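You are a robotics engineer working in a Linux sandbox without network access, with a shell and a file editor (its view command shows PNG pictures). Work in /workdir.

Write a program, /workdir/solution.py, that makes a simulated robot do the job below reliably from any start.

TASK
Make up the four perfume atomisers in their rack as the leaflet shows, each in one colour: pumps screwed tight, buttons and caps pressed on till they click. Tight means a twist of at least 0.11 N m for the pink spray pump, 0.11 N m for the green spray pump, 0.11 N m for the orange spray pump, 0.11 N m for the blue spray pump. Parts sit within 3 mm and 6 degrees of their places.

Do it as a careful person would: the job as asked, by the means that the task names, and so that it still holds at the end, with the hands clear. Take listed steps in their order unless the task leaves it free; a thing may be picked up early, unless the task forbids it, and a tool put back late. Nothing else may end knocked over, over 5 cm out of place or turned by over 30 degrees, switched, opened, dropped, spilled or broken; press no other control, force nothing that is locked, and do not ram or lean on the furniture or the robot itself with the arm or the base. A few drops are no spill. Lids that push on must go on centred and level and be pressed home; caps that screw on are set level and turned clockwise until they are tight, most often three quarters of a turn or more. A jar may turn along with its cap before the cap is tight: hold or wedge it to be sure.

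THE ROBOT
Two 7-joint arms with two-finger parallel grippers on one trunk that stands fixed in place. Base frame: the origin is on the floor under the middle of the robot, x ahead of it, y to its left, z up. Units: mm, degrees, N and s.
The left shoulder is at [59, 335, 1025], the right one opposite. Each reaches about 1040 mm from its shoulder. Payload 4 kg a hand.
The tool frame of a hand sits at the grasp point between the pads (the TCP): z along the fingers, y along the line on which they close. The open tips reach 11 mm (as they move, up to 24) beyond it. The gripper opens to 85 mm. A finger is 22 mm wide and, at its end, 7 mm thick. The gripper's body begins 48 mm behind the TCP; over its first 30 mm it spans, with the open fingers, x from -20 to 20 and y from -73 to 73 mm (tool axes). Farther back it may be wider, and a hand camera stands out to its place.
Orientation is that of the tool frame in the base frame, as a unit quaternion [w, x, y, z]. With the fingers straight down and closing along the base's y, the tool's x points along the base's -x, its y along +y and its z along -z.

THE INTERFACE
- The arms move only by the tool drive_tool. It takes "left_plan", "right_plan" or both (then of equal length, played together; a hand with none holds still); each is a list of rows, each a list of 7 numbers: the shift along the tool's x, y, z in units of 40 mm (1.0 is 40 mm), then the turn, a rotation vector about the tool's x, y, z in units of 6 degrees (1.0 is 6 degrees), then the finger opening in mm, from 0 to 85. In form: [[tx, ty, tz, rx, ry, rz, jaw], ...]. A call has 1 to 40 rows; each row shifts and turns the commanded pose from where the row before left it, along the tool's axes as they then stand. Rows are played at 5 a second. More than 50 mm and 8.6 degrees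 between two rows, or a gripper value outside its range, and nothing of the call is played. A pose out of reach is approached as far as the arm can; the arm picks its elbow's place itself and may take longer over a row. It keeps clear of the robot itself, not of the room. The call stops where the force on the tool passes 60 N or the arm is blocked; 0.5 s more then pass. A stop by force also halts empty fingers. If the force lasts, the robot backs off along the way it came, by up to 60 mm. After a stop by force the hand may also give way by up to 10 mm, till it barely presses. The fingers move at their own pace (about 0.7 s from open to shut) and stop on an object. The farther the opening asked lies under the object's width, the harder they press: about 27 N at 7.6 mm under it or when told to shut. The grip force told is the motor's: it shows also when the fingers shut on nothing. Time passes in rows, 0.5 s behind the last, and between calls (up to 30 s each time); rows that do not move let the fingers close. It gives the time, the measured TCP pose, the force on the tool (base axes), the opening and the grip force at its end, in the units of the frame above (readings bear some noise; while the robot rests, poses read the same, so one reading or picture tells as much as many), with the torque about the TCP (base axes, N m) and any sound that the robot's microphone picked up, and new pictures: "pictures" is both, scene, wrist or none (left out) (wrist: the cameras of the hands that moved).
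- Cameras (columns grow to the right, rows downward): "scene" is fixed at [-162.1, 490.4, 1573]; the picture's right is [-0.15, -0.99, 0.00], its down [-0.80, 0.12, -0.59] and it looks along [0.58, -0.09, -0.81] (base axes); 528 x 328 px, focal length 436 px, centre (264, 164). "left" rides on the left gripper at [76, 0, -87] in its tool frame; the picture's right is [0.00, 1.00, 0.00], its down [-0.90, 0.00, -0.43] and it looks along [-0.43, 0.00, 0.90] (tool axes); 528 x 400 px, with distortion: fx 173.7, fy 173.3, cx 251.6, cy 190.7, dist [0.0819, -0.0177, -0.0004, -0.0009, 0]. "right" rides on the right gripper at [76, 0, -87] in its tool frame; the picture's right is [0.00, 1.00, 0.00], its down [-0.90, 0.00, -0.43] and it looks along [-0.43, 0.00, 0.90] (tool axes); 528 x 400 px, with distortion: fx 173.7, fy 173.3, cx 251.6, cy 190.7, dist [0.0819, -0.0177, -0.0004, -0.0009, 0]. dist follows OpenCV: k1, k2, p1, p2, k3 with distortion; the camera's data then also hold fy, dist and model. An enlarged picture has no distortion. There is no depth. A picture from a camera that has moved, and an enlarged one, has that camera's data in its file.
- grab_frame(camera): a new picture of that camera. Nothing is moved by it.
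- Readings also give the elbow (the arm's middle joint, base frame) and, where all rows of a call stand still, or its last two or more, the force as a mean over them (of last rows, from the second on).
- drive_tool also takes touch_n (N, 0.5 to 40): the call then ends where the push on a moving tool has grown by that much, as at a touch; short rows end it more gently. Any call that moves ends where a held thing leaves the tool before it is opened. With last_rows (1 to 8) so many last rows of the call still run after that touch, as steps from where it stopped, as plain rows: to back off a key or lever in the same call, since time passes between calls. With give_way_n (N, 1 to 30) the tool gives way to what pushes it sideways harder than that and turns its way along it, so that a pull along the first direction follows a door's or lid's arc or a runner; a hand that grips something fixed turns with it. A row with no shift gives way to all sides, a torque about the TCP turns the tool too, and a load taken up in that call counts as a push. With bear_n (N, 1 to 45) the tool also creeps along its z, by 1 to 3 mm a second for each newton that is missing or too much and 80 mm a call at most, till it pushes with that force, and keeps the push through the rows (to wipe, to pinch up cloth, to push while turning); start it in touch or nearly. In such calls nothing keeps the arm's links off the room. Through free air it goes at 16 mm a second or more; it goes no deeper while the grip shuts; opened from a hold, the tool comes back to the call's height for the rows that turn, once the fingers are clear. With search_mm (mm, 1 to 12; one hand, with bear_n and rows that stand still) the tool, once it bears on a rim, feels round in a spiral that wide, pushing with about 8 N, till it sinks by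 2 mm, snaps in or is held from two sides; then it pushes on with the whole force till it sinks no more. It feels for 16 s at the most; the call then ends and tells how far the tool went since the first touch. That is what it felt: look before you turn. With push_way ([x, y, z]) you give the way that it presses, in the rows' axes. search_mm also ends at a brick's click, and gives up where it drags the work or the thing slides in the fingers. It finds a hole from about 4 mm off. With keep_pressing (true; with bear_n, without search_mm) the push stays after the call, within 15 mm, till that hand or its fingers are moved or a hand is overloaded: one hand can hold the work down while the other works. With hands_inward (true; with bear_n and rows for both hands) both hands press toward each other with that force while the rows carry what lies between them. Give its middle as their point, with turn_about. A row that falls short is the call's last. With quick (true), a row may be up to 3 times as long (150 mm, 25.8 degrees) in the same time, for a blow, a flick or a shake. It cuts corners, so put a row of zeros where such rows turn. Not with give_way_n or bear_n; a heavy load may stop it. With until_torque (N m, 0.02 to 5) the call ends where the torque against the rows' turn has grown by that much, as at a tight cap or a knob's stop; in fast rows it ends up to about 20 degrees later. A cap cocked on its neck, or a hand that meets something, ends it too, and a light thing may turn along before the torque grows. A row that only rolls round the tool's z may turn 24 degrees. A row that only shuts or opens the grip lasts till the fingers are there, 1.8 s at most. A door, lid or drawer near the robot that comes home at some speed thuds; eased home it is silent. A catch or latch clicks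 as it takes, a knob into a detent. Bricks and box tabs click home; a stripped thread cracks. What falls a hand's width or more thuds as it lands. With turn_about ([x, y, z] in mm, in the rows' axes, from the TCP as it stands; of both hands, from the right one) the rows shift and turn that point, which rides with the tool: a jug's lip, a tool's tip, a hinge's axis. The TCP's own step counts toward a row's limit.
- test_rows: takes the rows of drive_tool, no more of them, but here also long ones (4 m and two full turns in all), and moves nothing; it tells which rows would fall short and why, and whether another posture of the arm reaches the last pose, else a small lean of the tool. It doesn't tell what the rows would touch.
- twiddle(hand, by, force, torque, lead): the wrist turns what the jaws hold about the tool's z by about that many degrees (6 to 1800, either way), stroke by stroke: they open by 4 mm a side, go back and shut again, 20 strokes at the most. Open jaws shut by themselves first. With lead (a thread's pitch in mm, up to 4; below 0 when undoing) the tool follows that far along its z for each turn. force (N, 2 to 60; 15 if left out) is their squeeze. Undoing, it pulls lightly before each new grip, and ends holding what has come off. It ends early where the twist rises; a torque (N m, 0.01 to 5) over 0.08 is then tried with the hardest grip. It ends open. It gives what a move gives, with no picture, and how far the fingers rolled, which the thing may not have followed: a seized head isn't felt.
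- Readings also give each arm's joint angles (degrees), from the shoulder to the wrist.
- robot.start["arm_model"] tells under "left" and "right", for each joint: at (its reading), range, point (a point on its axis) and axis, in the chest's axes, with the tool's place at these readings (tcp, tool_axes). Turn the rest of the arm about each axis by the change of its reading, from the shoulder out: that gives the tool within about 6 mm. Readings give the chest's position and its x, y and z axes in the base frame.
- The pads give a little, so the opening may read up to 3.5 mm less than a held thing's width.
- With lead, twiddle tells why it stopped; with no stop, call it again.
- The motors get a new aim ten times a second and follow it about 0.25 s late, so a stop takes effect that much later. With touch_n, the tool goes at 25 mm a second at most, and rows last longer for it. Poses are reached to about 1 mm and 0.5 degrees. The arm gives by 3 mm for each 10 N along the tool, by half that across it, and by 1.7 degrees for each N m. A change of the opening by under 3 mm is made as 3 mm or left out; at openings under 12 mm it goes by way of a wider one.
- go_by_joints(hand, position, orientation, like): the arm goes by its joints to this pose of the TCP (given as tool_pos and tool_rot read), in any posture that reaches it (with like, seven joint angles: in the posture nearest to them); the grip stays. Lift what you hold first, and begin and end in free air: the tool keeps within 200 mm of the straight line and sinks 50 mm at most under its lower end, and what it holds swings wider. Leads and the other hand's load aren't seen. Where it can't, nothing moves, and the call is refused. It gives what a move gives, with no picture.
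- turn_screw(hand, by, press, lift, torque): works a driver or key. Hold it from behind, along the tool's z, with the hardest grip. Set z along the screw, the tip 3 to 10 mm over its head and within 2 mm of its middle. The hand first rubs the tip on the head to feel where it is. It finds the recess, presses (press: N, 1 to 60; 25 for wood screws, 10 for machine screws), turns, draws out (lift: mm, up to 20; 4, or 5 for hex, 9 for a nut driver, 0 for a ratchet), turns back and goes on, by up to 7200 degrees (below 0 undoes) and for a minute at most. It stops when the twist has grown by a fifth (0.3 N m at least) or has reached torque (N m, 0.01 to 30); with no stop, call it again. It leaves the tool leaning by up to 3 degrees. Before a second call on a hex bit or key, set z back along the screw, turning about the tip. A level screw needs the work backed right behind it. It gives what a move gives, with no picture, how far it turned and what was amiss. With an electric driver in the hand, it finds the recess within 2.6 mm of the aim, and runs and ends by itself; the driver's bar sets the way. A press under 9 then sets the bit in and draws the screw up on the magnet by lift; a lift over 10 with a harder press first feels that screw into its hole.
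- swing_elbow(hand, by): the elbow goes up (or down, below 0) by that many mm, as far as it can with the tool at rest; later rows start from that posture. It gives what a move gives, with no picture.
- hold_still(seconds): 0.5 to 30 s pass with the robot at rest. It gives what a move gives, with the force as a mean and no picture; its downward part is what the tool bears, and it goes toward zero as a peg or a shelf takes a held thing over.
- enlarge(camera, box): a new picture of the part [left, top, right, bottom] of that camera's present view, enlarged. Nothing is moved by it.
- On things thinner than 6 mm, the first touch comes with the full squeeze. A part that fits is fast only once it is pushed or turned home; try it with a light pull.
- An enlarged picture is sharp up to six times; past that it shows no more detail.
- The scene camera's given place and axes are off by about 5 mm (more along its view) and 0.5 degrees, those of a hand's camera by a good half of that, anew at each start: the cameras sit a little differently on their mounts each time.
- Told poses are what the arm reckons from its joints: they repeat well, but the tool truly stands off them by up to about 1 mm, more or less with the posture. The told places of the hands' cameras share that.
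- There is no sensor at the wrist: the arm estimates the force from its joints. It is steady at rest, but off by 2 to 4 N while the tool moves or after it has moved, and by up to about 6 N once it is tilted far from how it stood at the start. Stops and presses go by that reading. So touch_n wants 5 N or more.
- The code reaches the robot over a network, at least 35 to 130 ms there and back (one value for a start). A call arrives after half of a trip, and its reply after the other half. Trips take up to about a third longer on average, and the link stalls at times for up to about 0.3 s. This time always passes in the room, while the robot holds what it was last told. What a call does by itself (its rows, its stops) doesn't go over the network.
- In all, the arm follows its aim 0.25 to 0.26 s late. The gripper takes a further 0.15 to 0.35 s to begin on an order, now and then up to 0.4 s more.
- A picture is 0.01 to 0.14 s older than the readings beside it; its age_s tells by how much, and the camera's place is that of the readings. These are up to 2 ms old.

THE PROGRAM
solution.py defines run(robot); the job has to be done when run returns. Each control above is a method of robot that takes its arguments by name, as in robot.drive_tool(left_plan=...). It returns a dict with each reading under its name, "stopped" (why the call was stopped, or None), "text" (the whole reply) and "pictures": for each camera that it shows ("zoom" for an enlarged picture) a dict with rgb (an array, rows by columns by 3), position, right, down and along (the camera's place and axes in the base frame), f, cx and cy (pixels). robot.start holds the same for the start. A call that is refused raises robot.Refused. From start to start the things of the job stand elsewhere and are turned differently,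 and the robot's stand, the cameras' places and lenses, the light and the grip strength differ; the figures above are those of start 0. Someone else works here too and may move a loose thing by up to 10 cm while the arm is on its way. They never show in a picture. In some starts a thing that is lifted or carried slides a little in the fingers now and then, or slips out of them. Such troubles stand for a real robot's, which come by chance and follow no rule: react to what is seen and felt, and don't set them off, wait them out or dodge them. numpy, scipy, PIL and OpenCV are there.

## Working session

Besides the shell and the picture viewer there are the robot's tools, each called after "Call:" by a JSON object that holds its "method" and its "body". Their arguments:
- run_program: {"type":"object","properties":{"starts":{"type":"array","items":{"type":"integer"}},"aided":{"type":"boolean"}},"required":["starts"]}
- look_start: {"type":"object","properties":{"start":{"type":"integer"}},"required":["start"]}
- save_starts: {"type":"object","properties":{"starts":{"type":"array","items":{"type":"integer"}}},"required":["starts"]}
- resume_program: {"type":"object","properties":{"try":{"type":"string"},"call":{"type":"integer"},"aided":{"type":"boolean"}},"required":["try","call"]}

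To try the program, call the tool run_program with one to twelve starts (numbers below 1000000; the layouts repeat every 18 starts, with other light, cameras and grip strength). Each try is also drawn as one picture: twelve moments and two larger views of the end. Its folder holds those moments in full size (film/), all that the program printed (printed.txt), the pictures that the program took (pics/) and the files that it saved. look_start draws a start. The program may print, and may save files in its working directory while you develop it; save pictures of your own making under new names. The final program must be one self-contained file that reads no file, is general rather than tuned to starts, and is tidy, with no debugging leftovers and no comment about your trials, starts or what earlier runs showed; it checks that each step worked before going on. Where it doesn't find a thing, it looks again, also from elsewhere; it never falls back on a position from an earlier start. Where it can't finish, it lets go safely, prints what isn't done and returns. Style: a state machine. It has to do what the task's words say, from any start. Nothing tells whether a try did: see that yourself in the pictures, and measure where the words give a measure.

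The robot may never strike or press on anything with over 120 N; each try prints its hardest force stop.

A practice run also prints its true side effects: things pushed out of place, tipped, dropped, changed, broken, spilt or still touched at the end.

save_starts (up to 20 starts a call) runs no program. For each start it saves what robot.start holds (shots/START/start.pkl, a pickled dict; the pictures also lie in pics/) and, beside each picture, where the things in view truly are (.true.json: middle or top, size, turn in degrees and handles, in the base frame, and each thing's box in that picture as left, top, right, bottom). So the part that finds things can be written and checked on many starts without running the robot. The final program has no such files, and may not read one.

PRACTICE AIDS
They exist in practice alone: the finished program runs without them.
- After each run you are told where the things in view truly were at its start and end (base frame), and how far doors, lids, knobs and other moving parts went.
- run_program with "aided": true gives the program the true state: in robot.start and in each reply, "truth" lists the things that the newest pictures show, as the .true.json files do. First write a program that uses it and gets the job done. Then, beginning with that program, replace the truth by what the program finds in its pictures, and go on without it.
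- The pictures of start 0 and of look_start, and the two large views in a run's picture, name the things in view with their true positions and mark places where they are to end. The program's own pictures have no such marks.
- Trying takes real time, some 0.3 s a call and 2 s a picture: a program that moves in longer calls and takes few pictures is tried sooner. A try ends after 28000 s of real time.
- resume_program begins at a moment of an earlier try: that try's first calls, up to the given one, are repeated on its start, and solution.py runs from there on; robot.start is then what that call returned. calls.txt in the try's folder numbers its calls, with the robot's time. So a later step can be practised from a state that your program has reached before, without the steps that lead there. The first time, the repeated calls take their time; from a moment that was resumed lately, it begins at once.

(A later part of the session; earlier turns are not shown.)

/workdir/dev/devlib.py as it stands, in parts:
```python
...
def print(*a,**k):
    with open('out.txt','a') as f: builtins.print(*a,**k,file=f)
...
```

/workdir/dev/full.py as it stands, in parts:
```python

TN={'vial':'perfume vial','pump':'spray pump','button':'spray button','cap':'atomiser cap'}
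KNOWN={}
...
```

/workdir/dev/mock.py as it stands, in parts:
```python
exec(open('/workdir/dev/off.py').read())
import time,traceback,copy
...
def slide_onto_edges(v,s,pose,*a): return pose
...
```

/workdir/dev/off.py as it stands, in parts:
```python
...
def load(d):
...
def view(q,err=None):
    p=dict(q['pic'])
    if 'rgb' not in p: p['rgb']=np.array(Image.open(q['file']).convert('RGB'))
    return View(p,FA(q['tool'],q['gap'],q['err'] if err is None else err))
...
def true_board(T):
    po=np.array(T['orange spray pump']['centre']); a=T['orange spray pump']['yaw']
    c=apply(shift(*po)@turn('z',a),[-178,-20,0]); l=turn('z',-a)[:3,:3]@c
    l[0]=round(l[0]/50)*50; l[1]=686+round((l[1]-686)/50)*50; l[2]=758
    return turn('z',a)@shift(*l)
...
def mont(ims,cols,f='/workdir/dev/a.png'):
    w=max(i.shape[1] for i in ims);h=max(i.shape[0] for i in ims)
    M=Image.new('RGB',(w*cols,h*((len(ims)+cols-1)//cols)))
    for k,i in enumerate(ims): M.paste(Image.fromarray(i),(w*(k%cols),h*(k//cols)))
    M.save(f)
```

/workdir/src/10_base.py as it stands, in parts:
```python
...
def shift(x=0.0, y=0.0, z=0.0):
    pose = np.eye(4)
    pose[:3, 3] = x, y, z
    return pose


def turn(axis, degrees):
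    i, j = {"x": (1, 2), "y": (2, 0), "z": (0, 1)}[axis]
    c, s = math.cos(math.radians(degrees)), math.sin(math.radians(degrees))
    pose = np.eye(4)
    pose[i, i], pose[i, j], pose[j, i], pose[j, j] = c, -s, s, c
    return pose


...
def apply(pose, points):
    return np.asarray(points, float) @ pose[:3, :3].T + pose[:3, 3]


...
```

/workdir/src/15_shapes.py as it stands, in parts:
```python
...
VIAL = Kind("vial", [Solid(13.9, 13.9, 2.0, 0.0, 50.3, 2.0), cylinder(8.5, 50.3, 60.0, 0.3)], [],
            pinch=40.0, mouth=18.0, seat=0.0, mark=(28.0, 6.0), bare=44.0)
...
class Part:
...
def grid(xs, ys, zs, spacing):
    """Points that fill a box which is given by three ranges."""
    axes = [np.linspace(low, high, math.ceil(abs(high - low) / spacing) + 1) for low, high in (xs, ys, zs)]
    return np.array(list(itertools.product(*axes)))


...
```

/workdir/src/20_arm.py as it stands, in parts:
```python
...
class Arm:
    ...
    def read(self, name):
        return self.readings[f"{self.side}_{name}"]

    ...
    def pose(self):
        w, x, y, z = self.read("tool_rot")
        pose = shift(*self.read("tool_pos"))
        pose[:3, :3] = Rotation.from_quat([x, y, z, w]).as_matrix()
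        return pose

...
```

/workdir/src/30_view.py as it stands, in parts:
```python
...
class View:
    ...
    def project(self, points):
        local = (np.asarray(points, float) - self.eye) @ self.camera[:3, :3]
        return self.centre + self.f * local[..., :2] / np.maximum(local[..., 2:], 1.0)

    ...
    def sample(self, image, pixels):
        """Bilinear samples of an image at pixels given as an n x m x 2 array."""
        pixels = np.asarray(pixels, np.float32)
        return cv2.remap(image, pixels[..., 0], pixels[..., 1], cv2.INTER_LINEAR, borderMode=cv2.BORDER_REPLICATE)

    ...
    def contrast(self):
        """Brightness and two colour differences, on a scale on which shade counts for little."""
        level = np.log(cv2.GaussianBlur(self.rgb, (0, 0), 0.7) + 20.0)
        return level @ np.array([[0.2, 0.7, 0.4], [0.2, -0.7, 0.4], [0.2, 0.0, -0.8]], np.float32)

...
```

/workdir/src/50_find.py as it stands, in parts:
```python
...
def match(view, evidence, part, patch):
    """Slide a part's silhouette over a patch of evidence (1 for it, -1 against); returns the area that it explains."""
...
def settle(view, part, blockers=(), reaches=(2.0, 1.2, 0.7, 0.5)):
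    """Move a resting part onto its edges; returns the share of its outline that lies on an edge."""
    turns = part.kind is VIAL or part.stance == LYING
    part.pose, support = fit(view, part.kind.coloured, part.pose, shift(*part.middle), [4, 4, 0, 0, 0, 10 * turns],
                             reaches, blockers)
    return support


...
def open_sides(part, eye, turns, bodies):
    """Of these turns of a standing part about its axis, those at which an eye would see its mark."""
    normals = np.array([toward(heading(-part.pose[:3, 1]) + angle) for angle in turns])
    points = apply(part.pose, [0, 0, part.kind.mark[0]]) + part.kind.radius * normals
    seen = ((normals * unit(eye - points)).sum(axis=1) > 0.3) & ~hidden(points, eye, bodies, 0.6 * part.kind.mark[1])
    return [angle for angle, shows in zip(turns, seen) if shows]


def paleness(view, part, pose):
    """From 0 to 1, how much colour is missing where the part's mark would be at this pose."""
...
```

View /workdir/dev/a.png

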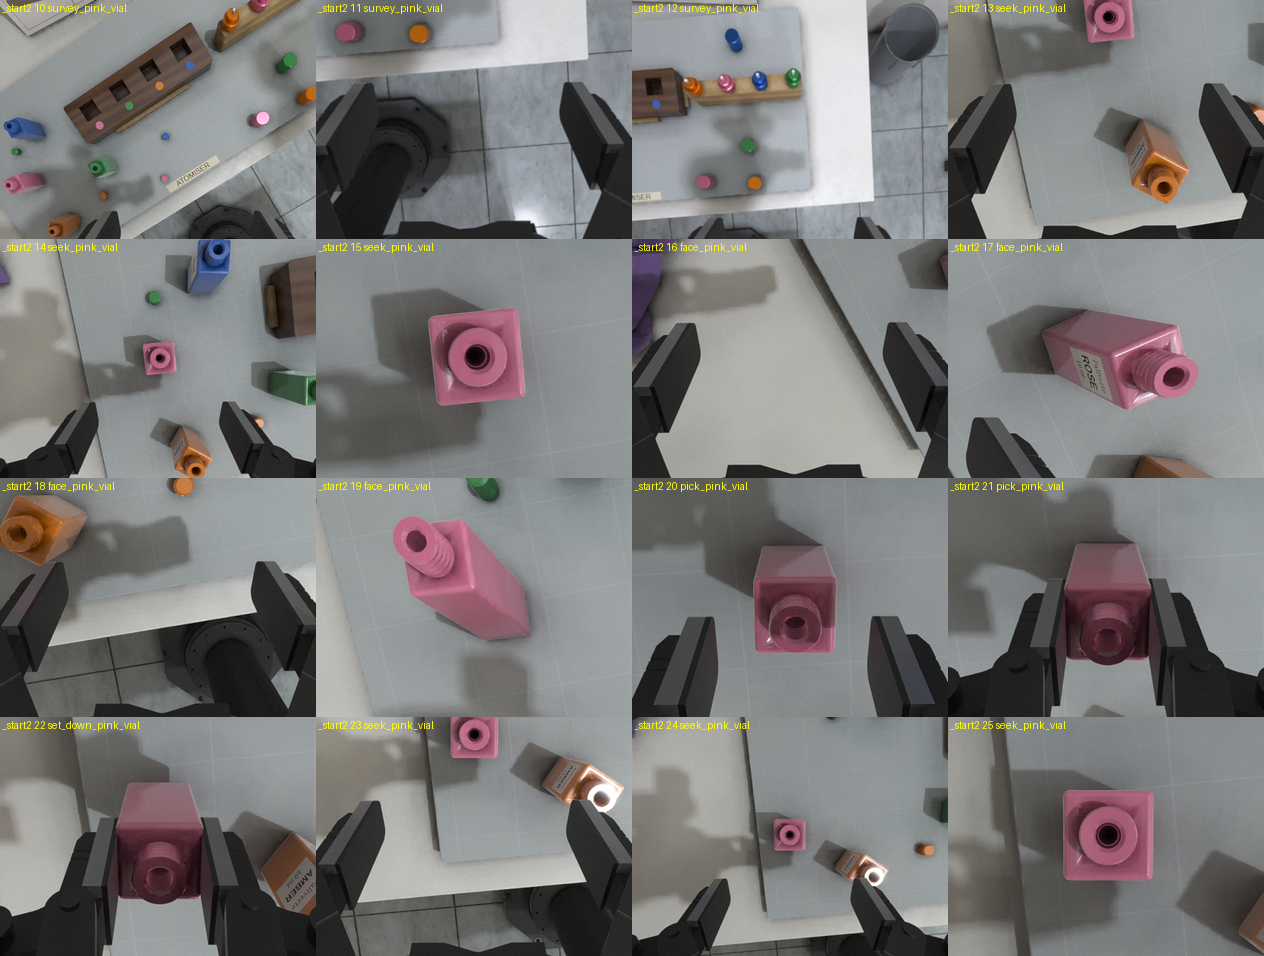

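```bash
cd /workdir; cat > dev/lab.py <<'E'
exec(open('dev/off.py').read())
TN={'vial':'perfume vial','pump':'spray pump','button':'spray button','cap':'atomiser cap'}
ims=[];out=[]
for r in sys.argv[1:]:
    L=load(r); n=0
    for q in L:
        m=re.fullmatch(r'(face|check)_(\w+)_vial',q['tag'])
        if not m: continue
        t=[t for t in q['truth'] or [] if t['name']==f'{m[2]} perfume vial']
        v=view(q)
        if not t or t[0]['tilt']: continue
        t=t[0]; pose=shift(*t['centre'])@turn('z',t['yaw'])@shift(z=-30)
        p=Part(m[2],VIAL,pose)
        if np.linalg.norm(v.project(p.middle)-[264,200])>70: continue
        if r.endswith('t2') and m[2]=='pink':
            n+=1
            if n>6: continue
        p.pose=slide_onto_edges(v,VIAL.coloured,p.pose,4.0); settle(v,p)
        for a in open_sides(p,v.eye,[0,90,180,270],[]):
            P=p.pose@turn('z',a)
            xs,zs=np.meshgrid(np.arange(-15,15,.4),np.arange(52,-2,-.4))
            im=v.sample(v.rgb,v.project(apply(P,np.stack([xs,xs*0-13.9,zs],-1)))).astype(np.uint8)
            out.append((r,q['i'],m[2],a,v,Part(m[2],VIAL,P)))
            if a==0 or len(out)%4==0:
                cv2.putText(im,f"{paleness(v,p,P):.2f}",(2,10),0,.35,(255,255,0),1); ims.append(im)
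mont(ims,16)
E
python3 dev/lab.py 015_start{0,1,2,3}
```

```text
(no output)
```

View /workdir/dev/a.png

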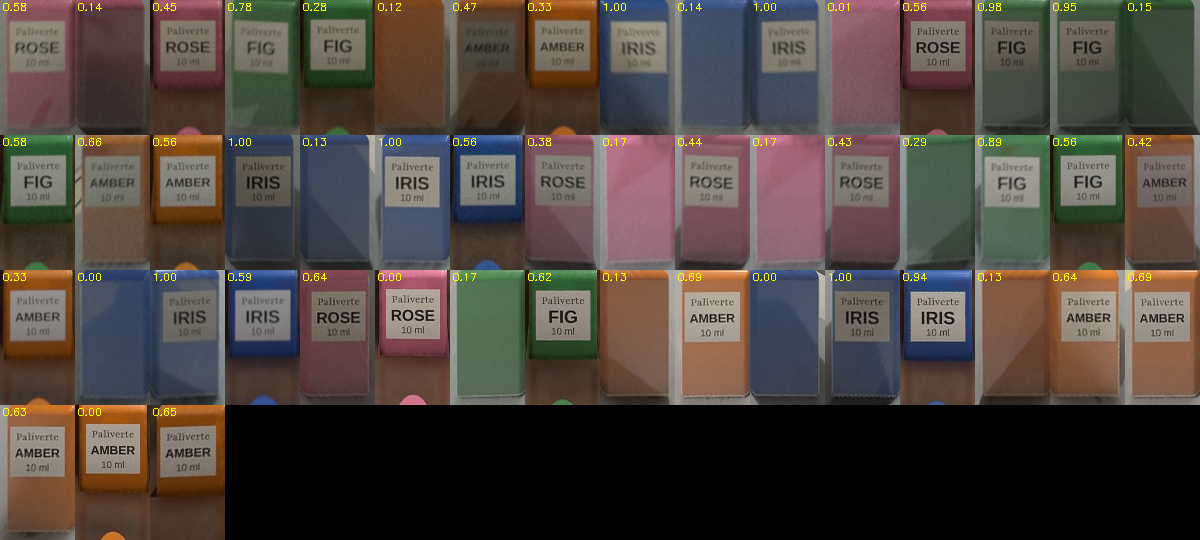

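```bash
cd /workdir; cat >> dev/lab.py <<'E'
def ink(view,pose):
    face=grid((-8,8),(-VIAL.radius,)*2,(26,41),0.5).reshape(33,31,3)
    level=view.sample(view.contrast[...,0],view.project(apply(pose,face)))
    return np.percentile(cv2.morphologyEx(level,cv2.MORPH_BLACKHAT,np.ones((9,9),np.uint8)),90)
a=[(round(float(ink(v,p.pose)),3),c[0]) for r,i,c,an,v,p in out if an==0]; b=[(round(float(ink(v,p.pose)),3),c[0]) for r,i,c,an,v,p in out if an!=0]
print(sorted(a)[:12],sorted(a)[-1]);print(sorted(b)[-12:],len(a),len(b))
E
python3 dev/lab.py 015_start{0,1,2,3}
```

```text
[(0.118, 'o'), (0.123, 'g'), (0.124, 'p'), (0.138, 'b'), (0.14, 'o'), (0.15, 'b'), (0.153, 'p'), (0.156, 'p'), (0.158, 'g'), (0.163, 'o'), (0.165, 'g'), (0.165, 'g')] (0.432, 'p')
[(0.021, 'b'), (0.021, 'b'), (0.021, 'b'), (0.021, 'o'), (0.022, 'b'), (0.022, 'g'), (0.022, 'o'), (0.023, 'p'), (0.023, 'p'), (0.024, 'b'), (0.026, 'g'), (0.029, 'o')] 37 57
```

```bash
cd /workdir; f(){ sed -n "$2p" runs/$1/out.txt | sed -e 's/ q \[[^]]*\]//' -e 's/ T \[[^]]*\]//' | cut -c1-${3:-215}; }; f 015_start1 974,1004 330; grep -n "INSERT\|PICK\|CHECK" runs/015_start[023]/out.txt
```

```text
== pick pink button t=1241.9
    [plan<pick] right pick[-57.  20.] put[30. 20.] final=True open29 cost6 goal[724.67  -4.07 842.09] held[-4.04 -0.   27.11] 
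  #614 drive r n17 t=1247.7 p [552.8 -72.6 800.5] e [-0.59 -0.26 -0.29] F [0.4 1.2 0.6] g 28.7 0.1  
  #615 pic119 pick_pink_button
    [slide_onto_edges<pick] d[-1.19 -0.26  0.  ] r[0. 0. 0.] 
    [settle<pick] sup 0.73 pink button mid[555.06 -77.2  762.59] st0 yaw-177 top116 sc0.83 d5.0 faced=True TRUE ([556.0, -77.0, 763.0], -178.0, 0) 
    [colour_share<pick] 1.00 
  #616 drive r n1 t=1248.8 p [552.1 -71.4 801.2] e [0.09 1.21 0.39] F [1.4 1.  0.8] g 28.7 0.0  
  #617 drive r n5 t=1250.4 p [552.2 -72.3 784.1] e [0.15 0.37 0.18] F [0.2 0.5 1.7] g 28.7 0.0 {'touch_n': 9.0} 
  #618 drive r n1 t=1251.8 p [552.1 -72.1 784.7] e [0.05 0.57 0.78] F [0.2 0.3 1.7] g 12.9 26.9  
  #619 pic120 pick_pink_button
    [fit<held_as_seen] sup 0.93 d[-0.56 -0.98  0.51] r[-2.74 -1.65  0.08] 
  #620 drive r n3 t=1253.2 p [551.5 -72.2 804.3] e [-0.53  0.44  0.39] F [ 0.7  1.4 -1.2] g 12.9 26.6  
== insert pink button t=1253.2
  #621 drive r n17 t=1257.3 p [680.2 -29.1 906.7] e [-0.26  0.14  0.72] F [-0.1  0.4  0. ] g 12.9 27.3  
  #622 pic121 insert_pink_button
    [fit<held_as_seen] sup 0.90 d[-0.1   0.44 -0.2 ] r[ 0.71 -1.25 -0.01] 
    [check_hold<insert] held[-4.56 -1.07 28.46] ax[ 0.37  0.   -0.93] seen[-3.9  -0.06 28.18] 
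  #623 pic122 insert_pink_button
    [slide_onto_edges<sight_pocket] d[ 0.91 -0.89  0.  ] r[0. 0. 0.] 
    [fit<sight_pocket] sup 0.73 d[ 0.01 -0.03  0.  ] r[-0.   -0.   -0.02] 
    [sight_pocket<insert] d[ 0.92 -0.92  0.  ] r[-0.   -0.   -0.02] 
  #624 drive r n7 t=1259.7 p [720.4  -8.7 881.4] e [-0.21  0.36 -0.08] F [0.3 1.8 1.4] g 12.9 26.4  
  #625 drive r n6 t=1261.5 p [721.6  -8.  876. ] e [0.98 1.05 5.82] F [-0.9  0.2  6.8] g 12.9 26.6 {'touch_n': 6.0} 
  #626 drive r n8 t=1278.3 p [723.2  -7.  875.9] e [2.58 2.05 5.72] F [-1.7 -0.4  7.7] g 12.9 26.8 {'bear_n': 7.0, 'push_way': [-0.3722868329404415, -4.3546436902994305e-05, 0.9281177253575564], 'search_mm': 3.0} ['the right tool went since the first touch: [1.4, 1.0, 0.1]']
  #627 drive r n3 t=1279.5 p [724.2  -6.7 875.6] e [0.95 0.28 5.4 ] F [-3.5 -0.8 13.2] g 12.9 27.2 {'touch_n': 6.0} 
  #628 drive r n8 t=1296.3 p [724.1  -4.8 875.5] e [0.85 2.18 5.3 ] F [-0.8  0.2  8.1] g 12.9 27.0 {'bear_n': 7.0, 'push_way': [-0.3723873267587771, -4.418312310089614e-06, 0.9280774099448441], 'search_mm': 3.0} ['the right tool went since the first touch: [0.0, 1.9, 0.0]']
  #629 drive r n3 t=1297.6 p [725.   -4.8 874.7] e [0.95 0.02 4.49] F [-2.  -0.9 12.5] g 12.9 26.5 {'touch_n': 6.0} 
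  #630 drive r n8 t=1314.4 p [726.7  -4.2 874.2] e [2.65 0.62 3.99] F [-1.9  0.5  8.4] g 12.9 26.9 {'bear_n': 7.0, 'push_way': [-0.3724299230618715, -9.38361967980347e-05, 0.9280603124813044], 'search_mm': 3.0} ['the right tool went since the first touch: [1.8, 0.9, -0.5]']
pink button, INSERT: it doesn't go in
== recover pink button t=1314.4
runs/015_start0/out.txt:270:blue vial, INSERT: the left arm fell short
runs/015_start0/out.txt:317:blue vial, INSERT: the left arm fell short
runs/015_start2/out.txt:2108:orange button, INSERT: the left arm fell short
runs/015_start3/out.txt:219:orange vial, INSERT: the left arm fell short
runs/015_start3/out.txt:266:orange vial, INSERT: the left arm fell short
runs/015_start3/out.txt:307:orange vial, INSERT: the left arm fell short
runs/015_start3/out.txt:413:orange vial, INSERT: the left arm fell short
runs/015_start3/out.txt:454:orange vial, INSERT: the left arm fell short
runs/015_start3/out.txt:542:orange vial, CHECK: it doesn't show its label
runs/015_start3/out.txt:579:orange vial, INSERT: the left arm fell short
runs/015_start3/out.txt:605:orange vial, PICK: it is no longer where it was
runs/015_start3/out.txt:1165:green button, INSERT: it doesn't go in
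```

```bash
cd /workdir; cat > dev/ins.py <<'E'
import re,sys
for r in sys.argv[1:]:
    txt=open(f'runs/{r}/out.txt').read()
    for blk in re.split(r'\n(?=== )',txt):
        if blk.startswith('== insert') or blk.startswith('== press'):
            h=blk.split('\n')[0].split(); s=''
            for l in blk.split('\n'):
                if 'fit<held' in l: s+=' H'+re.search(r'sup (.*)',l)[1].replace('  ',' ').strip()
                if 'fit<sight' in l: s+=' S'+re.search(r'sup (\S+)',l)[1]
                if '[sight_pocket' in l: s+=re.search(r' d\[[^\]]*\]',l)[0].replace('  ',' ')
                if 'touch_n' in l or 'bear_n' in l:
                    e=re.search(r' e \[([^\]]*)\] F \[([^\]]*)\]',l); b=re.search(r"bear_n': (\S+?),",l)
                    s+=f" {'B'+b[1] if b else 'T'}({float(e[1].split()[2]):.1f},F{float(e[2].split()[2]):.0f})"+('!' if 'snap' in l else '')
                    m=re.search(r'first touch: (\[.*?\])',l)
                    if m: s+=m[1]
                if re.match(r'[a-z]',l): s+=' ***'+l
            if h[1]=='insert': print(f'\n{r[-2:]} {h[2][0]} {h[3]}',s,end='')
            else: print(' |',s,end='')
E
python3 dev/ins.py 015_start{0,1,2,3} | cut -c1-250
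```

```text
t0 p vial  H0.89 d[-0.08 0.49 0.22] r[-0.4 -0.23 -0.12] S0.72 d[-0.51 0.38 -0. ] T(1.1,F3)
t0 g vial  H0.81 d[-0.44 -0.17 -1.95] r[ 0.4 -0.37 -0.18] S0.68 d[0.4 0.04 0. ] T(1.4,F1)
t0 o vial  H0.78 d[ 1.49 -0.61 -1.03] r[ 0.64 -0.39 -0.24] S0.68 d[ 0.47 -0.04 0. ] T(18.9,F2) B7.0(-17.9,F2)[-2.2, 1.9, -17.8]
t0 b vial  ***blue vial, INSERT: the left arm fell short
t0 b vial  ***blue vial, INSERT: the left arm fell short
t0 b vial  H0.74 d[-0.02 -0.25 -1.29] r[ 0.43 -0.47 -0.2 ] S0.58 d[-0.17 0.74 0. ] T(0.9,F4)
t0 p pump  H0.92 d[-0.21 0.5 -0.04] r[ 0.29 -0.33 0.06] S0.89 d[-0.75 1.4  0. ] T(3.9,F1) B7.0(-5.7,F7)[-0.8, -1.3, -2.3]
t0 g pump  H0.96 d[-0.64 0.48 -0.43] r[ 0.34 -0.59 0.02] S0.90 d[0.15 1.36 0. ] T(0.8,F4)
t0 o pump  H0.94 d[ 0.3 -0.68 -0.52] r[-0.04 0.05 0.08] S0.92 d[0.4 0.53 0. ] T(4.6,F2) B7.0(-5.9,F6)[0.4, 1.5, -5.8]
t0 b pump  H0.90 d[-0.14 -0.23 -0.2 ] r[-0.04 0.1  0.07] S0.83 d[-0.21 -0.3  0. ] T(4.9,F2) B7.0(-6.0,F9)[-0.6, 2.3, -5.8]
t0 p button  H0.90 d[-0.36 0.09 -0.54] r[ 0.02 -0.66 -0.02] S0.74 d[0.2 1.42 0. ] T(1.8,F6) |  B14.0(0.6,F15)!
t0 g button  H0.93 d[-0.32 0.1  0.08] r[ 0.34 -1.21 0.04] S0.80 d[0.1 0.71 0. ] T(1.5,F5) |  B14.0(0.2,F13)!
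t0 o button  H0.93 d[-0.39 0.36 -0.29] r[ 0.28 -0.96 -0.02] S0.81 d[-0.41 0.22 0. ] T(1.2,F5) |  B14.0(0.2,F14)!
t0 b button  H0.97 d[ 0.28 0.08 -0.45] r[ 0.36 -1.45 0.01] S0.84 d[-0.8 -0.05 0. ] T(1.6,F6) |  B14.0(0.5,F14)!
t0 p cap  H0.95 d[ 0.03 -0.23 0.32] r[ 0.09 -0.38 0.05] S0.63 d[0.77 1.37 0. ] T(0.5,F3) |  B14.0(-1.4,F14)!
t0 g cap  H0.83 d[-0.43 0.21 -0.57] r[ 0.57 -0.93 -0.04] S0.75 d[0.32 0.72 0. ] T(0.3,F6) |  B14.0(-0.8,F14)!
t0 o cap  H0.93 d[-0.39 -0.17 0.12] r[-0.15 0.2  0.03] S0.82 d[-0.08 0.23 0. ] T(0.7,F1) |  B14.0(-1.3,F13)!
t0 b cap  H0.90 d[-0.06 -0.2 -0.74] r[-0.05 0.11 0.02] S0.81 d[-0.69 -0.32 -0. ] T(0.3,F3) |  B14.0(-1.3,F15)!
t1 p vial  H0.77 d[ 0.25 -0.96 -1.1 ] r[ 0.1 -0.55 -0.06] S0.79 d[ 0.8 -1.79 -0. ] T(0.6,F2)
t1 g vial  ***green vial, INSERT: the left arm fell short
t1 g vial  H0.78 d[-2.49 -0.15 -1.72] r[-0.02 -0.71 -0.12] S0.62 d[-0.26 -1.43 0. ] T(0.7,F2)
t1 o vial  H0.81 d[-2.73 -0.63 -1.38] r[-0.04 -0.62 -0.05] S0.69 d[-0.35 -1.23 0. ] T(1.3,F3)
t1 b vial  H0.77 d[-0.78 -0.06 -1.42] r[ 0.01 -0.73 -0.13] S0.63 d[-0.56 -1.21 0. ] T(0.7,F2)
t1 p pump  H0.80 d[1.38 0.48 0.36] r[ 0.06 -0.23 0.09] S0.68 d[ 0.1 -0.08 0. ] T(1.1,F3)
t1 g pump  H0.95 d[-0.65 0.56 -1.07] r[-0.05 -0.11 0.12] S0.85 d[ 0.29 -0.87 0. ] T(1.4,F4)
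t1 o pump  H1.00 d[-0.82 -0.86 -0.7 ] r[-0.07 0.07 0.1 ] S0.88 d[-0.33 -1.46 0. ] T(5.0,F2) B7.0(-5.3,F7)[-0.4, 1.2, -5.0]
t1 b pump  H0.98 d[-0.43 0.04 -1.14] r[ 0.32 -0.03 -0.04] S0.86 d[-0.97 -1.21 0. ] T(4.8,F1) B7.0(-5.1,F7)[-4.5, -0.8, -5.1]
t1 p button  H0.90 d[-0.1  0.44 -0.2 ] r[ 0.71 -1.25 -0.01] S0.73 d[ 0.92 -0.92 0. ] T(5.8,F7) B7.0(5.7,F8)[1.4, 1.0, 0.1] T(5.4,F13) B7.0(5.3,F8)[0.0, 1.9, 0.0] T(4.5,F12) B7.0(4.0,F8)[1.8, 0.9, -0.5] ***pink button, INSERT: it doesn't go in
t1 p button  H0.93 d[-0.07 1.13 -0.29] r[ 0.92 -1.58 -0.01] S0.73 d[ 0.8 -0.48 0. ] T(5.4,F1) B7.0(-5.2,F1)![-1.2, -1.3, -5.3] |  B14.0(-0.2,F14)
t1 g button  H0.97 d[ 0.32 -0.52 0.21] r[-1.21 -2.04 0.03] S0.94 d[-0.88 -0.86 0. ] ***green button, INSERT: the left arm fell short
t1 g button  H0.93 d[ 0.96 0.24 -0.04] r[-1.12 -1.94 -0.01] S0.94 d[-0.58 -0.77 0. ] T(4.4,F0) B7.0(-4.5,F-0)![-0.5, 0.1, -0.9] |  B14.0(-0.2,F14)
t1 o button  H0.83 d[-1.95 -0.62 0.14] r[-1.13 -1.  0.14] S0.93 d[-0.96 -0.86 -0. ] T(2.3,F4) |  B14.0(1.5,F14)!
t1 b button  H0.90 d[-0.41 -0.38 -1.32] r[-0.65 -0.01 0. ] S0.84 d[-0.74 0.11 0. ] T(0.2,F2)! |  B14.0(0.1,F14)
t1 p cap  H0.88 d[ 0.19 -0.31 -0.82] r[ 0.11 -0.78 0.17] S0.67 d[ 0.73 -0.44 0. ] T(2.1,F3) |  B14.0(0.7,F14)!
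t1 g cap  H0.90 d[-0.58 0.41 -0.25] r[ 0.11 -0.45 0.03] S0.76 d[-0.37 -0.88 0. ] T(0.2,F3) |  B14.0(-0.9,F14)!
t1 o cap  H0.88 d[-0.1 -0.29 -0.03] r[-0.01 -0.08 0.05] S0.80 d[-0.04 -0.24 0. ] T(0.6,F1) |  B14.0(-1.3,F14)!
t1 b cap  H0.93 d[-0.44 0.07 -0.89] r[ 0.14 0.08 -0.08] S0.74 d[-0.74 -0.58 0. ] T(0.2,F1) |  B14.0(-1.2,F14)!
t2 g vial  H0.83 d[-0.52 0.21 -3.23] r[ 0.09 -0.83 0.1 ] S0.67 d[ 1.48 -2.1 -0. ] T(0.9,F4)
t2 o vial  H0.91 d[-0.58 -0.25 -3.63] r[0.09 1.76 0.04] S0.71 d[ 0.97 -2.06 -0. ] T(18.2,F1) B7.0(-16.7,F1)[-2.8, 0.0, -17.5]
t2 b vial  H0.77 d[-2.7 -0.1 -3.62] r[ 0.19 -0.36 0.1 ] S0.68 d[ 1.45 -1.34 -0. ] T(1.3,F3)
t2 g pump  H0.88 d[-1.35 1.01 -2.37] r[-0.82 -0.33 0.63] S0.97 d[ 1.  -0.64 0. ] T(4.3,F6) B7.0(0.4,F7)[-2.3, -5.3, -4.0]
t2 o pump  H0.98 d[-1.52 0.26 -3.6 ] r[ 0.13 0.29 -0.07] S0.90 d[-0.12 -0.21 -0. ] T(4.8,F2) B7.0(-4.3,F8)[-1.9, -5.7, -4.2]
t2 b pump  H0.97 d[-1.24 -0.17 -3.73] r[ 0.23 0.08 -0.08] S0.87 d[-0.71 -0.48 -0. ] T(1.4,F4)
t2 g button  H0.77 d[ 0.53 0.08 -1.02] r[ 0.05 -0.16 -0.04] S0.95 d[ 0.37 -0.88 -0. ] T(7.7,F3) B7.0(-6.1,F3)![-0.7, -1.1, -5.9] |  B14.0(0.1,F14)
t2 o button  H0.83 d[ 0.19 0.66 -1.43] r[ 0.33 0.35 -0.07] S0.83 d[ 0.15 0.08 -0. ] ***orange button, INSERT: the left arm fell short
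t2 o button  H0.80 d[-0.9 -0.17 -1.51] r[-0.99 1.75 -0.02] S0.79 d[-0.42 -0.42 -0. ] T(1.4,F2) |  B14.0(-0.0,F14)!
t2 b button  H0.87 d[-1.19 -0.04 -1.28] r[-0.98 1.79 -0.03] S0.73 d[-1.46 -0.63 -0. ] T(5.5,F2) B7.0(-5.3,F2)![-0.1, -0.1, -0.8] |  B14.0(-0.4,F14)
t2 g cap  H0.86 d[-1.22 0.26 -2.21] r[ 0.05 0.28 -0.16] S0.80 d[ 0.39 -0.94 -0. ] T(6.9,F2) B7.0(-7.8,F3)![2.4, -1.8, -7.3] |  B14.0(-0.2,F14)
t2 o cap  H0.88 d[-1.94 -0.31 -2.8 ] r[-0.2  0.86 -0.05] S0.75 d[ 0.2 -0.36 -0. ] T(0.5,F2) |  B14.0(-0.7,F14)!
t2 b cap  H0.83 d[-1.01 0.18 -1.82] r[-0.09 0.38 -0.04] S0.78 d[-0.52 -0.8 -0. ] T(1.5,F1) |  B14.0(-1.2,F14)!
t3 p vial  H0.78 d[-0.14 -0.41 0.15] r[-0.2 -0.24 -0.08] S0.91 d[ 0.21 -0.51 0. ] T(2.0,F2)
t3 g vial  H0.86 d[-0.07 0.09 -0.95] r[ 0.43 -0.42 -0.1 ] S0.76 d[ 0.14 -0.12 0. ] T(1.1,F2)
t3 o vial  ***orange vial, INSERT: the left arm fell short
t3 o vial  ***orange vial, INSERT: the left arm fell short
t3 o vial  ***orange vial, INSERT: the left arm fell short
t3 b vial  H0.84 d[-0.09 -0.18 -1.29] r[ 0.25 -0.5  0.03] S0.71 d[-1.13 0.73 0. ] T(0.6,F0)
t3 o vial  ***orange vial, INSERT: the left arm fell short
t3 o vial  ***orange vial, INSERT: the left arm fell short
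t3 o vial  H0.82 d[-0.38 0.46 -1.15] r[ 0.45 -0.39 0.08] S0.66 d[-0.51 0.74 0. ] T(1.0,F3)
t3 o vial  ***orange vial, INSERT: the left arm fell short
t3 p pump  H0.95 d[-0.41 -0.45 -0.74] r[-0.03 -0.12 0.1 ] S0.95 d[-0.79 0.78 0. ] T(4.5,F-1) B7.0(-6.0,F9)[-1.2, 0.0, -2.3]
t3 g pump  H0.96 d[-0.68 0.17 -1.02] r[ 0.09 -0.17 0.02] S0.92 d[0.06 1.05 0. ] T(1.3,F3)
t3 b pump  H0.96 d[-0.44 -0.26 -0.84] r[0.07 0.09 0.02] S0.93 d[-1.28 0.09 0. ] T(1.0,F3)
t3 p button  H1.00 d[-0.86 -0.95 -1.49] r[ 0.08 0.68 -0.05] S0.83 d[0.24 0.83 0. ] T(4.3,F2) B7.0(-6.3,F1)![1.0, 0.1, -6.1] |  B14.0(-0.1,F14)
t3 g button  H0.90 d[ 0.43 0.93 -0.08] r[ 1.16 -1.91 -0.02] S0.87 d[-0.37 0.94 -0. ] T(5.7,F0) B7.0(0.5,F7)[-1.9, -2.0, 0.4] T(5.6,F2) B7.0(0.3,F7)[0.8, 1.2, 0.0] T(4.9,F-0) B7.0(-0.4,F7)[2.1, -1.4, 0.2] ***green button, INSERT: it doesn't go in
t3 g button  H0.90 d[ 0.82 -0.86 -0.04] r[ 0.91 -1.64 0.03] S0.95 d[ 0.01 0.79 -0. ] T(2.1,F4) |  B14.0(1.0,F14)!
t3 b button  H0.93 d[-0.87 -0.35 -1.9 ] r[-0.09 0.09 0.04] S0.84 d[-1.27 -0.99 0. ] T(5.4,F1) B7.0(-5.3,F1)![-0.4, 0.1, -4.9] |  B14.0(-0.3,F13)
t3 p cap  H0.83 d[-0.64 0.4  0.13] r[ 0.49 -0.44 -0.05] S0.82 d[0.56 1.64 0. ] T(-0.0,F2) |  B14.0(-1.6,F13)!
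t3 g cap  H0.90 d[ 0.68 -0.12 0.57] r[-0.3  0.32 0.02] S0.89 d[0.41 0.57 0. ] T(0.7,F0) |  B14.0(-3.0,F13)!
t3 b cap  H0.90 d[ 0.24 0.04 -1.19] r[ 0.2 -0.85 0.07] S0.87 d[-0.97 -0.34 0. ] T(6.3,F1) B7.0(-6.5,F5)[1.7, -1.4, 0.0] |  B14.0(-1.7,F13)!
```

```bash
cd /workdir; f(){ sed -n "$2p" runs/$1/out.txt | sed -e 's/ T \[[^]]*\]//' | grep -v "pic[0-9]\|fit<\|slide_onto\|colour_sh" | cut -c1-${3:-200}; }; f 015_start1 1105,1133; f 015_start2 2082,2110; f 015_start3 '500,545'
```

```text
== pick green button t=1394.8
    [plan<pick] left pick[233.  20.] put[-30.  20.] final=True open29 cost7 goal[724.54 -68.07 842.09] held[-4.04 -0.   27.11] 
  #677 drive l n20 t=1401.0 p [624.5 238.6 799.9] e [-1.01 -0.62 -0.89] F [-0.8  0.3 -0.6] g 29.0 0.0 q [-14  63 -35  61  14  73 114]  
    [settle<pick] sup 0.89 green button mid[623.42 235.42 762.59] st0 yaw173 top54 sc1.00 d5.0 faced=True TRUE ([623.0, 236.0, 763.0], 175.0, 0) 
  #679 drive l n1 t=1402.0 p [626.2 239.4 800.4] e [-0.49 -0.4  -0.39] F [-1.3  0.8 -1.2] g 29.0 0.1 q [-14  63 -35  60  14  73 115]  
  #680 drive l n5 t=1403.6 p [626.3 239.4 783.9] e [-0.42 -0.43 -0.06] F [-0.8  0.7  1.5] g 29.0 0.6 q [-14  64 -34  61  14  71 115] {'touch_n': 9.0} 
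  #681 drive l n1 t=1404.9 p [626.5 239.6 784.4] e [-0.22 -0.23  0.44] F [0.2 0.2 1.8] g 12.9 26.4 q [-14  64 -34  61  14  71 115]  
  #683 drive l n3 t=1406.2 p [626.1 239.5 803.9] e [-0.64 -0.36 -0.05] F [-1.2  0.8 -2.3] g 12.9 26.8 q [-14  63 -35  60  14  73 115]  
== insert green button t=1406.2
  #684 drive l n18 t=1410.5 p [679.9 -42.6 905.3] e [-1.24  0.28 -0.41] F [-0.6  0.1  0. ] g 12.9 27.5 q [31 50  0 59  0 51 -1]  
    [check_hold<insert] held[-1.92  0.17 27.2 ] ax[ 0.11  0.   -0.99] seen[-3.93  0.12 27.42] 
    [sight_pocket<insert] d[-0.88 -0.86  0.  ] r[0.   0.   0.01] 
  #687 drive l n7 t=1412.4 p [713.  -63.  897.9] e [-9.86  5.16 17.3 ] F [-0.1  0.6 -0.2] g 12.9 26.7 q [31 75  2  2 -3 94 -1]  ['left hand out of reach, approached as far as the arm can: row 4 (row 4
  #688 hold_ l n0 t=1413.5 p [713.1 -63.  896.9] e [-9.76  5.16 16.3 ] F [0.5 1.  0. ] g 12.9 26.3 q [31 75  2  2 -3 94 -1] {'seconds': 0.5} 
  #689 drive l n1 t=1414.6 p [713.  -63.  894.4] e [-9.87  5.13 13.76] F [ 0.   1.4 -0.3] g 12.9 26.8 q [31 75  2  3 -3 93 -1]  ['left hand out of reach, approached as far as the arm can: row 1 (row 1
green button, INSERT: the left arm fell short
== recover green button t=1414.6
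  #690 hold_ l n0 t=1415.7 p [713.1 -63.  894.6] e [0.1 0.  0.2] F [ 0.1  1.4 -0.3] g 12.9 27.2 q [31 75  2  3 -3 93 -1] {'seconds': 0.5} 
  #691 drive l n40 t=1423.1 p [557.4 260.1 962.6] e [  52.63 -115.9   -25.12] F [-0.3  0.1 -1.4] g 12.9 27.1 q [ -20   73 -108   75   77  118  175]  ['left hand out of reach, approached as far as the 
   -> orange button mid[585.9  122.99 765.46] st0 yaw-112 top65 sc1.00 d5.1 faced=True TRUE ([586.0, 123.0, 763.0], -112.0, 0)
== pick orange button t=2477.4
    [plan<pick] left pick[-52.  20.] put[-30.  20.] final=True open29 cost5 goal[723.24 -79.66 844.96] held[-4.04  0.   27.11] 
  #1331 drive l n12 t=2480.8 p [583.5 127.3 803.9] e [ 0.96 -0.01  0.22] F [-0.4  0.1  1.9] g 28.8 0.0 q [  6  42 -12 100 -11  23  48]  
    [settle<pick] sup 0.97 orange button mid[586.36 122.7  765.46] st0 yaw-112 top94 sc1.00 d5.1 faced=True TRUE ([586.0, 123.0, 763.0], -112.0, 0) 
  #1333 drive l n1 t=2481.8 p [583.3 127.4 804.1] e [0.27 0.39 0.43] F [-0.5  0.1  1.6] g 28.8 0.1 q [  7  42 -12 100 -11  23  48]  
  #1334 drive l n5 t=2483.3 p [583.4 127.3 786.7] e [ 0.4   0.25 -0.14] F [-0.4  1.1  3.1] g 28.8 0.1 q [  6  44 -12 100 -11  21  48] {'touch_n': 9.0} 
  #1335 drive l n1 t=2484.7 p [583.4 127.3 786.6] e [ 0.4   0.25 -0.24] F [-0.3  1.1  3. ] g 12.9 32.8 q [  6  44 -12 100 -11  21  48]  
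  #1337 drive l n3 t=2485.9 p [583.3 127.2 807.1] e [0.32 0.12 0.27] F [ 1.3  0.1 -1.1] g 12.9 33.1 q [  6  42 -12 100 -11  24  47]  
== insert orange button t=2485.9
  #1338 drive l n13 t=2489.1 p [679.5 -53.9 908.1] e [-0.34  0.11  0.19] F [-0.7 -0.1 -1.2] g 12.9 33.3 q [35 50  8 58 -7 52  2]  
    [check_hold<insert] held[-1.46  0.3  26.13] ax[ 0.13  0.   -0.99] seen[-4.64 -0.29 28.18] 
    [sight_pocket<insert] d[ 0.15  0.08 -0.  ] r[ 0.  -0.  -0.1] 
  #1341 drive l n7 t=2490.8 p [713.4 -73.5 900.1] e [-8.37  4.7  17.72] F [0.5 1.9 1.3] g 12.9 32.7 q [32 75  8  2 -8 93 -2]  ['left hand out of reach, approached as far as the arm can: row 4 (row 4: 
  #1342 hold_ l n0 t=2491.9 p [713.8 -72.8 899.1] e [-7.97  5.4  16.72] F [0.7 1.9 0.7] g 12.9 32.8 q [32 75  8  2 -8 93 -1] {'seconds': 0.5} 
  #1343 drive l n1 t=2492.8 p [713.9 -72.5 897.1] e [-7.89  5.68 14.76] F [0.3 1.9 2. ] g 12.9 32.2 q [32 75  8  2 -8 93 -1]  ['left hand out of reach, approached as far as the arm can: row 1 (row 1: 
orange button, INSERT: the left arm fell short
== recover orange button t=2492.8
  #1344 hold_ l n0 t=2493.9 p [713.9 -72.5 897.3] e [0.  0.  0.2] F [0.4 1.9 2. ] g 12.9 32.8 q [32 75  8  2 -8 93 -1] {'seconds': 0.5} 
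   -> orange vial mid[553.27 396.55 786.54] st0 yaw52 top-29 sc0.91 d4.5 faced=False TRUE ([555.0, 396.0, 788.0], -38.0, 0)
== face orange vial t=418.2
  #242 drive l n8 t=421.7 p [527.2 262.  830. ] e [-0.6   0.02 -1.85] F [-0.2 -1.5  0.3] g 84.6 0.1 q [ 34  32  30 120 -36  16  15]  
    [settle<find_front] sup 0.76 orange vial mid[552.68 397.33 786.54] st0 yaw53 top22 sc0.91 d4.5 faced=False TRUE ([555.0, 396.0, 788.0], -38.0, 0) 
    [find_mark<find_front] 270.0 of [0, 270] pale [0.11 0.63] 
   -> orange vial mid[553.27 396.55 786.54] st0 yaw-38 top-29 sc0.91 d4.5 faced=True TRUE ([555.0, 396.0, 788.0], -38.0, 0)
== pick orange vial t=421.7
    [plan<pick] left pick[52. 10.] put[45. 10.] final=True open44 cost3 goal[533.26 560.24 766.54] held[-6.95 -0.   55.39] 
  #244 drive l n11 t=424.8 p [551.7 393.9 846. ] e [ 0.1  -0.47 -1.49] F [ 0.6 -1.3 -0.4] g 43.7 0.0 q [ 30  43  53 102 -37  47 -16]  
    [settle<pick] sup 0.74 orange vial mid[553.15 396.48 786.54] st0 yaw-37 top-56 sc0.91 d4.5 faced=True TRUE ([555.0, 396.0, 788.0], -38.0, 0) 
  #246 drive l n1 t=425.9 p [551.8 393.6 846.2] e [ 0.33 -0.61 -1.26] F [ 0.4 -1.8 -0.3] g 43.7 0.0 q [ 30  43  53 102 -37  47 -16]  
  #247 drive l n9 t=428.3 p [551.4 394.5 811.1] e [-0.08  0.29 -1.23] F [ 0.1 -0.3  0.6] g 43.7 0.0 q [ 28  46  49 103 -40  42 -14] {'touch_n': 9.0} 
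  #248 drive l n1 t=430.0 p [551.4 394.6 811.1] e [-0.08  0.39 -1.23] F [-0.1 -0.1  1.3] g 28.1 24.0 q [ 28  46  49 103 -40  42 -14]  
  #250 drive l n3 t=431.3 p [551.4 394.1 831.1] e [-0.09 -0.13 -1.23] F [-0.8 -1.8 -1.3] g 28.1 23.7 q [ 29  44  51 102 -38  45 -15]  
== insert orange vial t=431.3
  #251 drive l n12 t=434.3 p [499.1 526.6 868.4] e [-0.48 -0.05 -0.68] F [ 0.4 -0.4 -0.6] g 28.1 24.0 q [ 12  36  50 106 -35  44   8]  
    [check_hold<insert] held[-6.96  0.78 54.17] ax[ 0.17 -0.01 -0.98] seen[-7.04  0.13 54.89] 
    [sight_pocket<insert] d[-0.51  0.74  0.  ] r[-0.    0.   -0.17] 
  #254 drive l n7 t=436.6 p [531.2 559.1 843.6] e [ 0.44 -0.2  -0.45] F [ 0.2 -1.2 -0.8] g 28.1 23.7 q [  5  42  46  99 -37  45  10]  
  #255 drive l n12 t=439.6 p [530.8 559.1 821.1] e [ 0.08 -0.19  1.02] F [ 1.1 -1.1  3. ] g 28.1 23.0 q [  4  44  44 100 -40  42  12] {'touch_n': 6.0} 
  #256 drive l n1 t=440.8 p [530.3 558.8 819.6] e [-0.42 -0.49 -0.48] F [0.7 0.  0.6] g 44.5 0.0 q [  4  44  44 100 -39  42  12]  
  #257 drive l n3 t=442.0 p [530.8 558.7 855.3] e [ 0.05 -0.58  0.18] F [ 0.8 -1.1 -1.1] g 44.5 0.0 q [  6  41  46  98 -36  46   9]  
== check orange vial t=442.0
  #258 drive l n10 t=445.3 p [407.3 471.1 848.8] e [-0.02  0.36  0.01] F [ 0.4 -0.3 -0.4] g 85.0 0.1 q [-24  19   5 135 -50  12  70]  
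    [settle<check] sup 0.60 orange vial mid[531.79 561.31 796.54] st0 yaw-45 top74 sc0.91 d4.5 faced=True TRUE ([534.0, 561.0, 798.0], -45.0, 0) 
    [find_mark<check] None of [0] pale [0.41] 
orange vial, CHECK: it doesn't show its label
== recover orange vial t=445.3
  #260 hold_ l n0 t=446.6 p [407.4 470.9 849. ] e [0.08 0.16 0.21] F [ 0.6 -0.4 -0.3] g 85.0 0.1 q [-24  19   5 135 -50  12  70] {'seconds': 0.5} 
  #261 drive l n1 t=447.4 p [407.4 470.9 848.9] e [ 0.   0.  -0.1] F [ 0.6 -0.4 -0.3] g 85.0 0.2 q [-24  19   5 135 -50  12  70]  
```

```bash
cd /workdir; for r in 015_start{0,1,2,3}; do grep -A14 "^== pick" runs/$r/out.txt | grep "^== pick\|fit<held" | awk '/^==/{printf "\n%s %s", substr($3,1,1), substr($4,1,3); next}{$1="";$2="";printf "%s",$0}' | grep "but\|via" | tr -s ' ' | awk '{printf "%s | ",$0} END{print ""}'; done; grep -n "pic.* \(pick\|insert\)_green_button" runs/015_start1/out.txt; grep -n "pic.* \(pick\|insert\)_orange_button" runs/015_start2/out.txt
```

```text
p via 0.70 d[-0.51 0.61 -0.12] r[ 0.42 -0.3 -0.06] | g via 0.74 d[ 0.36 0.1 -1.69] r[ 0.42 0.4 -0.09] | o via 0.83 d[-1.16 -0.33 -0.59] r[-0.48 -0.35 0.02] | b via 0.78 d[ 0.23 -0.12 -0.71] r[ 0.57 -0.21 0.22] | b via 0.75 d[-0.13 0.18 -0.92] r[ 0.53 -0.14 -0.07] | b via 0.78 d[-0.15 0.09 1.69] r[-2.12 1.67 -0.18] | b via 0.79 d[0.69 1.22 1.72] r[ 0.19 -0. -0.15] | b via 0.70 d[ 0.14 -0.01 -1.24] r[ 0.49 -0.36 0.03] | p but 0.80 d[ 0.21 0.64 -1.52] r[-0.01 0.16 -0.01] | g but 0.80 d[-0.22 0.07 -0.59] r[-0.41 0.54 0.05] | o but 0.87 d[-0.22 0.44 0.36] r[ 2.05 1.83 -0. ] | b but 0.87 d[ 0.27 0.27 -1.24] r[ 0.97 -0.65 0.02] | 
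p via 0.77 d[-0.32 0.33 -1.56] r[-0.27 0.45 0.15] | g via 0.81 d[ 0.38 -0.13 -0.92] r[ 0.13 -0.16 0.31] | g via 0.81 d[ 0.61 0.08 -1.5 ] r[ 0.46 0.54 -0.05] | o via 0.75 d[ 0.63 -0.06 -1.76] r[ 0.45 0.49 -0.06] | b via 0.79 d[ 0.26 -0.39 -0.63] r[ 0.15 -0.11 -0.21] | b via 0.67 d[-0.23 -0.3 -1.43] r[ 0.11 -0.69 0.03] | p but 0.93 d[0.65 0.37 0.22] r[ 0.03 -3.96 -0.13] | p but 0.93 d[-0.56 -0.98 0.51] r[-2.74 -1.65 0.08] | p but 0.90 d[ 0.08 -0.54 0.37] r[-2.94 -1.78 0.07] | g but 1.00 d[ 1.22 1.55 -0.43] r[ 9.14 -6.87 -0.01] | g but 0.91 d[ 0.86 -0.75 0.17] r[-0.92 0.64 -0.04] | o but 0.70 d[ 0.18 0.2 -1.07] r[-2.34 0.45 0. ] | b but 0.80 d[-0.19 0.08 -1.57] r[-0.39 -0.04 -0.01] | 
p via 0.72 d[-0.57 0.26 -2.65] r[ 0.15 -0.11 0.15] | p via 0.88 d[-0.7 0.31 -2.62] r[ 0.02 -0.44 0. ] | p via 0.71 d[-0.6 0.18 -2.57] r[-0.04 -0.39 0.11] | p via 0.80 d[-0.68 0.58 -2.16] r[-0.06 -0.43 0.05] | p via 0.79 d[-0.58 0.09 -2.3 ] r[-0.01 -0.49 -0.01] | p via 0.78 d[-0.8 0.62 -2.43] r[-0.06 -0.46 0.02] | p via 0.77 d[-0.58 0.27 -2.32] r[-0. -0.44 0.02] | p via 0.78 d[-0.62 -0.02 -2.48] r[ 0.01 -0.52 -0.04] | p via 0.78 d[-0.77 0.41 -2.27] r[-0.01 -0.36 0.05] | p via 0.76 d[-0.47 0.08 -2.52] r[-0.04 -0.54 0.06] | p via 0.82 d[-0.71 0.39 -2.51] r[-0.12 -0.28 0.17] | p via 0.75 d[-0.48 0.77 -2.71] r[-0.08 -0.46 0.09] | p via 0.81 d[-0.25 0.52 -2.55] r[-0.06 -0.42 0.03] | p via 0.73 d[-0.53 0.68 -2.39] r[-0.06 -0.36 0.11] | p via 0.80 d[-0.69 0.6 -2.52] r[-0.08 -0.42 0.02] | p via 0.78 d[-0.44 0.33 -2.36] r[-0.08 -0.49 0.17] | g via 0.73 d[-0.56 0.5 -2.96] r[-0.13 -0.5 0.06] | o via 0.92 d[ 0.63 1.32 -3.65] r[ 0.99 -0.95 0.04] | b via 0.79 d[-0.49 0.48 -2.59] r[ 0.18 -0.25 0.07] | b via 0.70 d[-0.89 0.34 -3.69] r[-0.98 -0.82 0.22] | g but 0.73 d[ 0.01 0.68 -2.37] r[ 5.01 0.28 -0.08] | o but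 0.90 d[-1.32 2.62 -2.46] r[10.13 7.79 -0.07] | o but 0.80 d[-0.53 -0.01 -1.76] r[-0.26 1.94 0.01] | b but 0.87 d[-0.62 0.03 -2.02] r[-0.57 2.04 0.03] | 
p via 0.75 d[ 0.07 -0.09 -1.04] r[ 0.68 -0.01 0. ] | g via 0.72 d[-0.43 0.43 0.92] r[-1.52 -1.42 0.03] | g via 0.80 d[-0.1 0.03 -0.84] r[ 0.5 -0.23 0.07] | o via 0.83 d[-0.44 0.33 -0.61] r[ 0.43 -0.12 0.14] | o via 0.81 d[-0.59 0.45 -0.55] r[ 0.47 -0.09 0.07] | o via 0.77 d[-0.34 0.18 -1.02] r[ 0.37 -0.07 -0.02] | b via 0.85 d[-0.07 -0.11 -1.24] r[ 0.07 -0.57 0.3 ] | o via 0.86 d[-0.8 0.48 -0.33] r[0.22 0. 0.22] | o via 0.77 d[ 0.01 -0.02 -0.58] r[0.32 0.02 0.02] | o via 0.68 d[-0.45 0.56 1.05] r[-1.74 0.62 0.24] | o via 0.75 d[-0.5 0.43 -0.72] r[ 0.45 -0.51 0.15] | o via 0.77 d[ 0.75 -1.24 0.22] r[-1.1 -1.01 0.04] | o via | p but 0.87 d[-0.49 0.88 0.82] r[ 2.65 -0.62 -0.02] | g but 0.83 d[-0.11 0.7 -1.21] r[ 0.48 -0.5 -0.02] | g but 0.83 d[ 0.3 -0.71 -1.43] r[ 0.45 -0.58 0.02] | b but 0.90 d[ 0.17 -0.24 -1.27] r[ 0.93 -0.59 0.02] | 
1108:  #678 pic138 pick_green_button
1115:  #682 pic139 pick_green_button
1120:  #685 pic140 insert_green_button
1123:  #686 pic141 insert_green_button
1170:  #708 pic147 pick_green_button
1177:  #712 pic148 pick_green_button
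1182:  #715 pic149 insert_green_button
1185:  #716 pic150 insert_green_button
2086:  #1332 pic243 pick_orange_button
2093:  #1336 pic244 pick_orange_button
2098:  #1339 pic245 insert_orange_button
2101:  #1340 pic246 insert_orange_button
2142:  #1360 pic251 pick_orange_button
2149:  #1364 pic252 pick_orange_button
2154:  #1367 pic253 insert_orange_button
2157:  #1368 pic254 insert_orange_button
```

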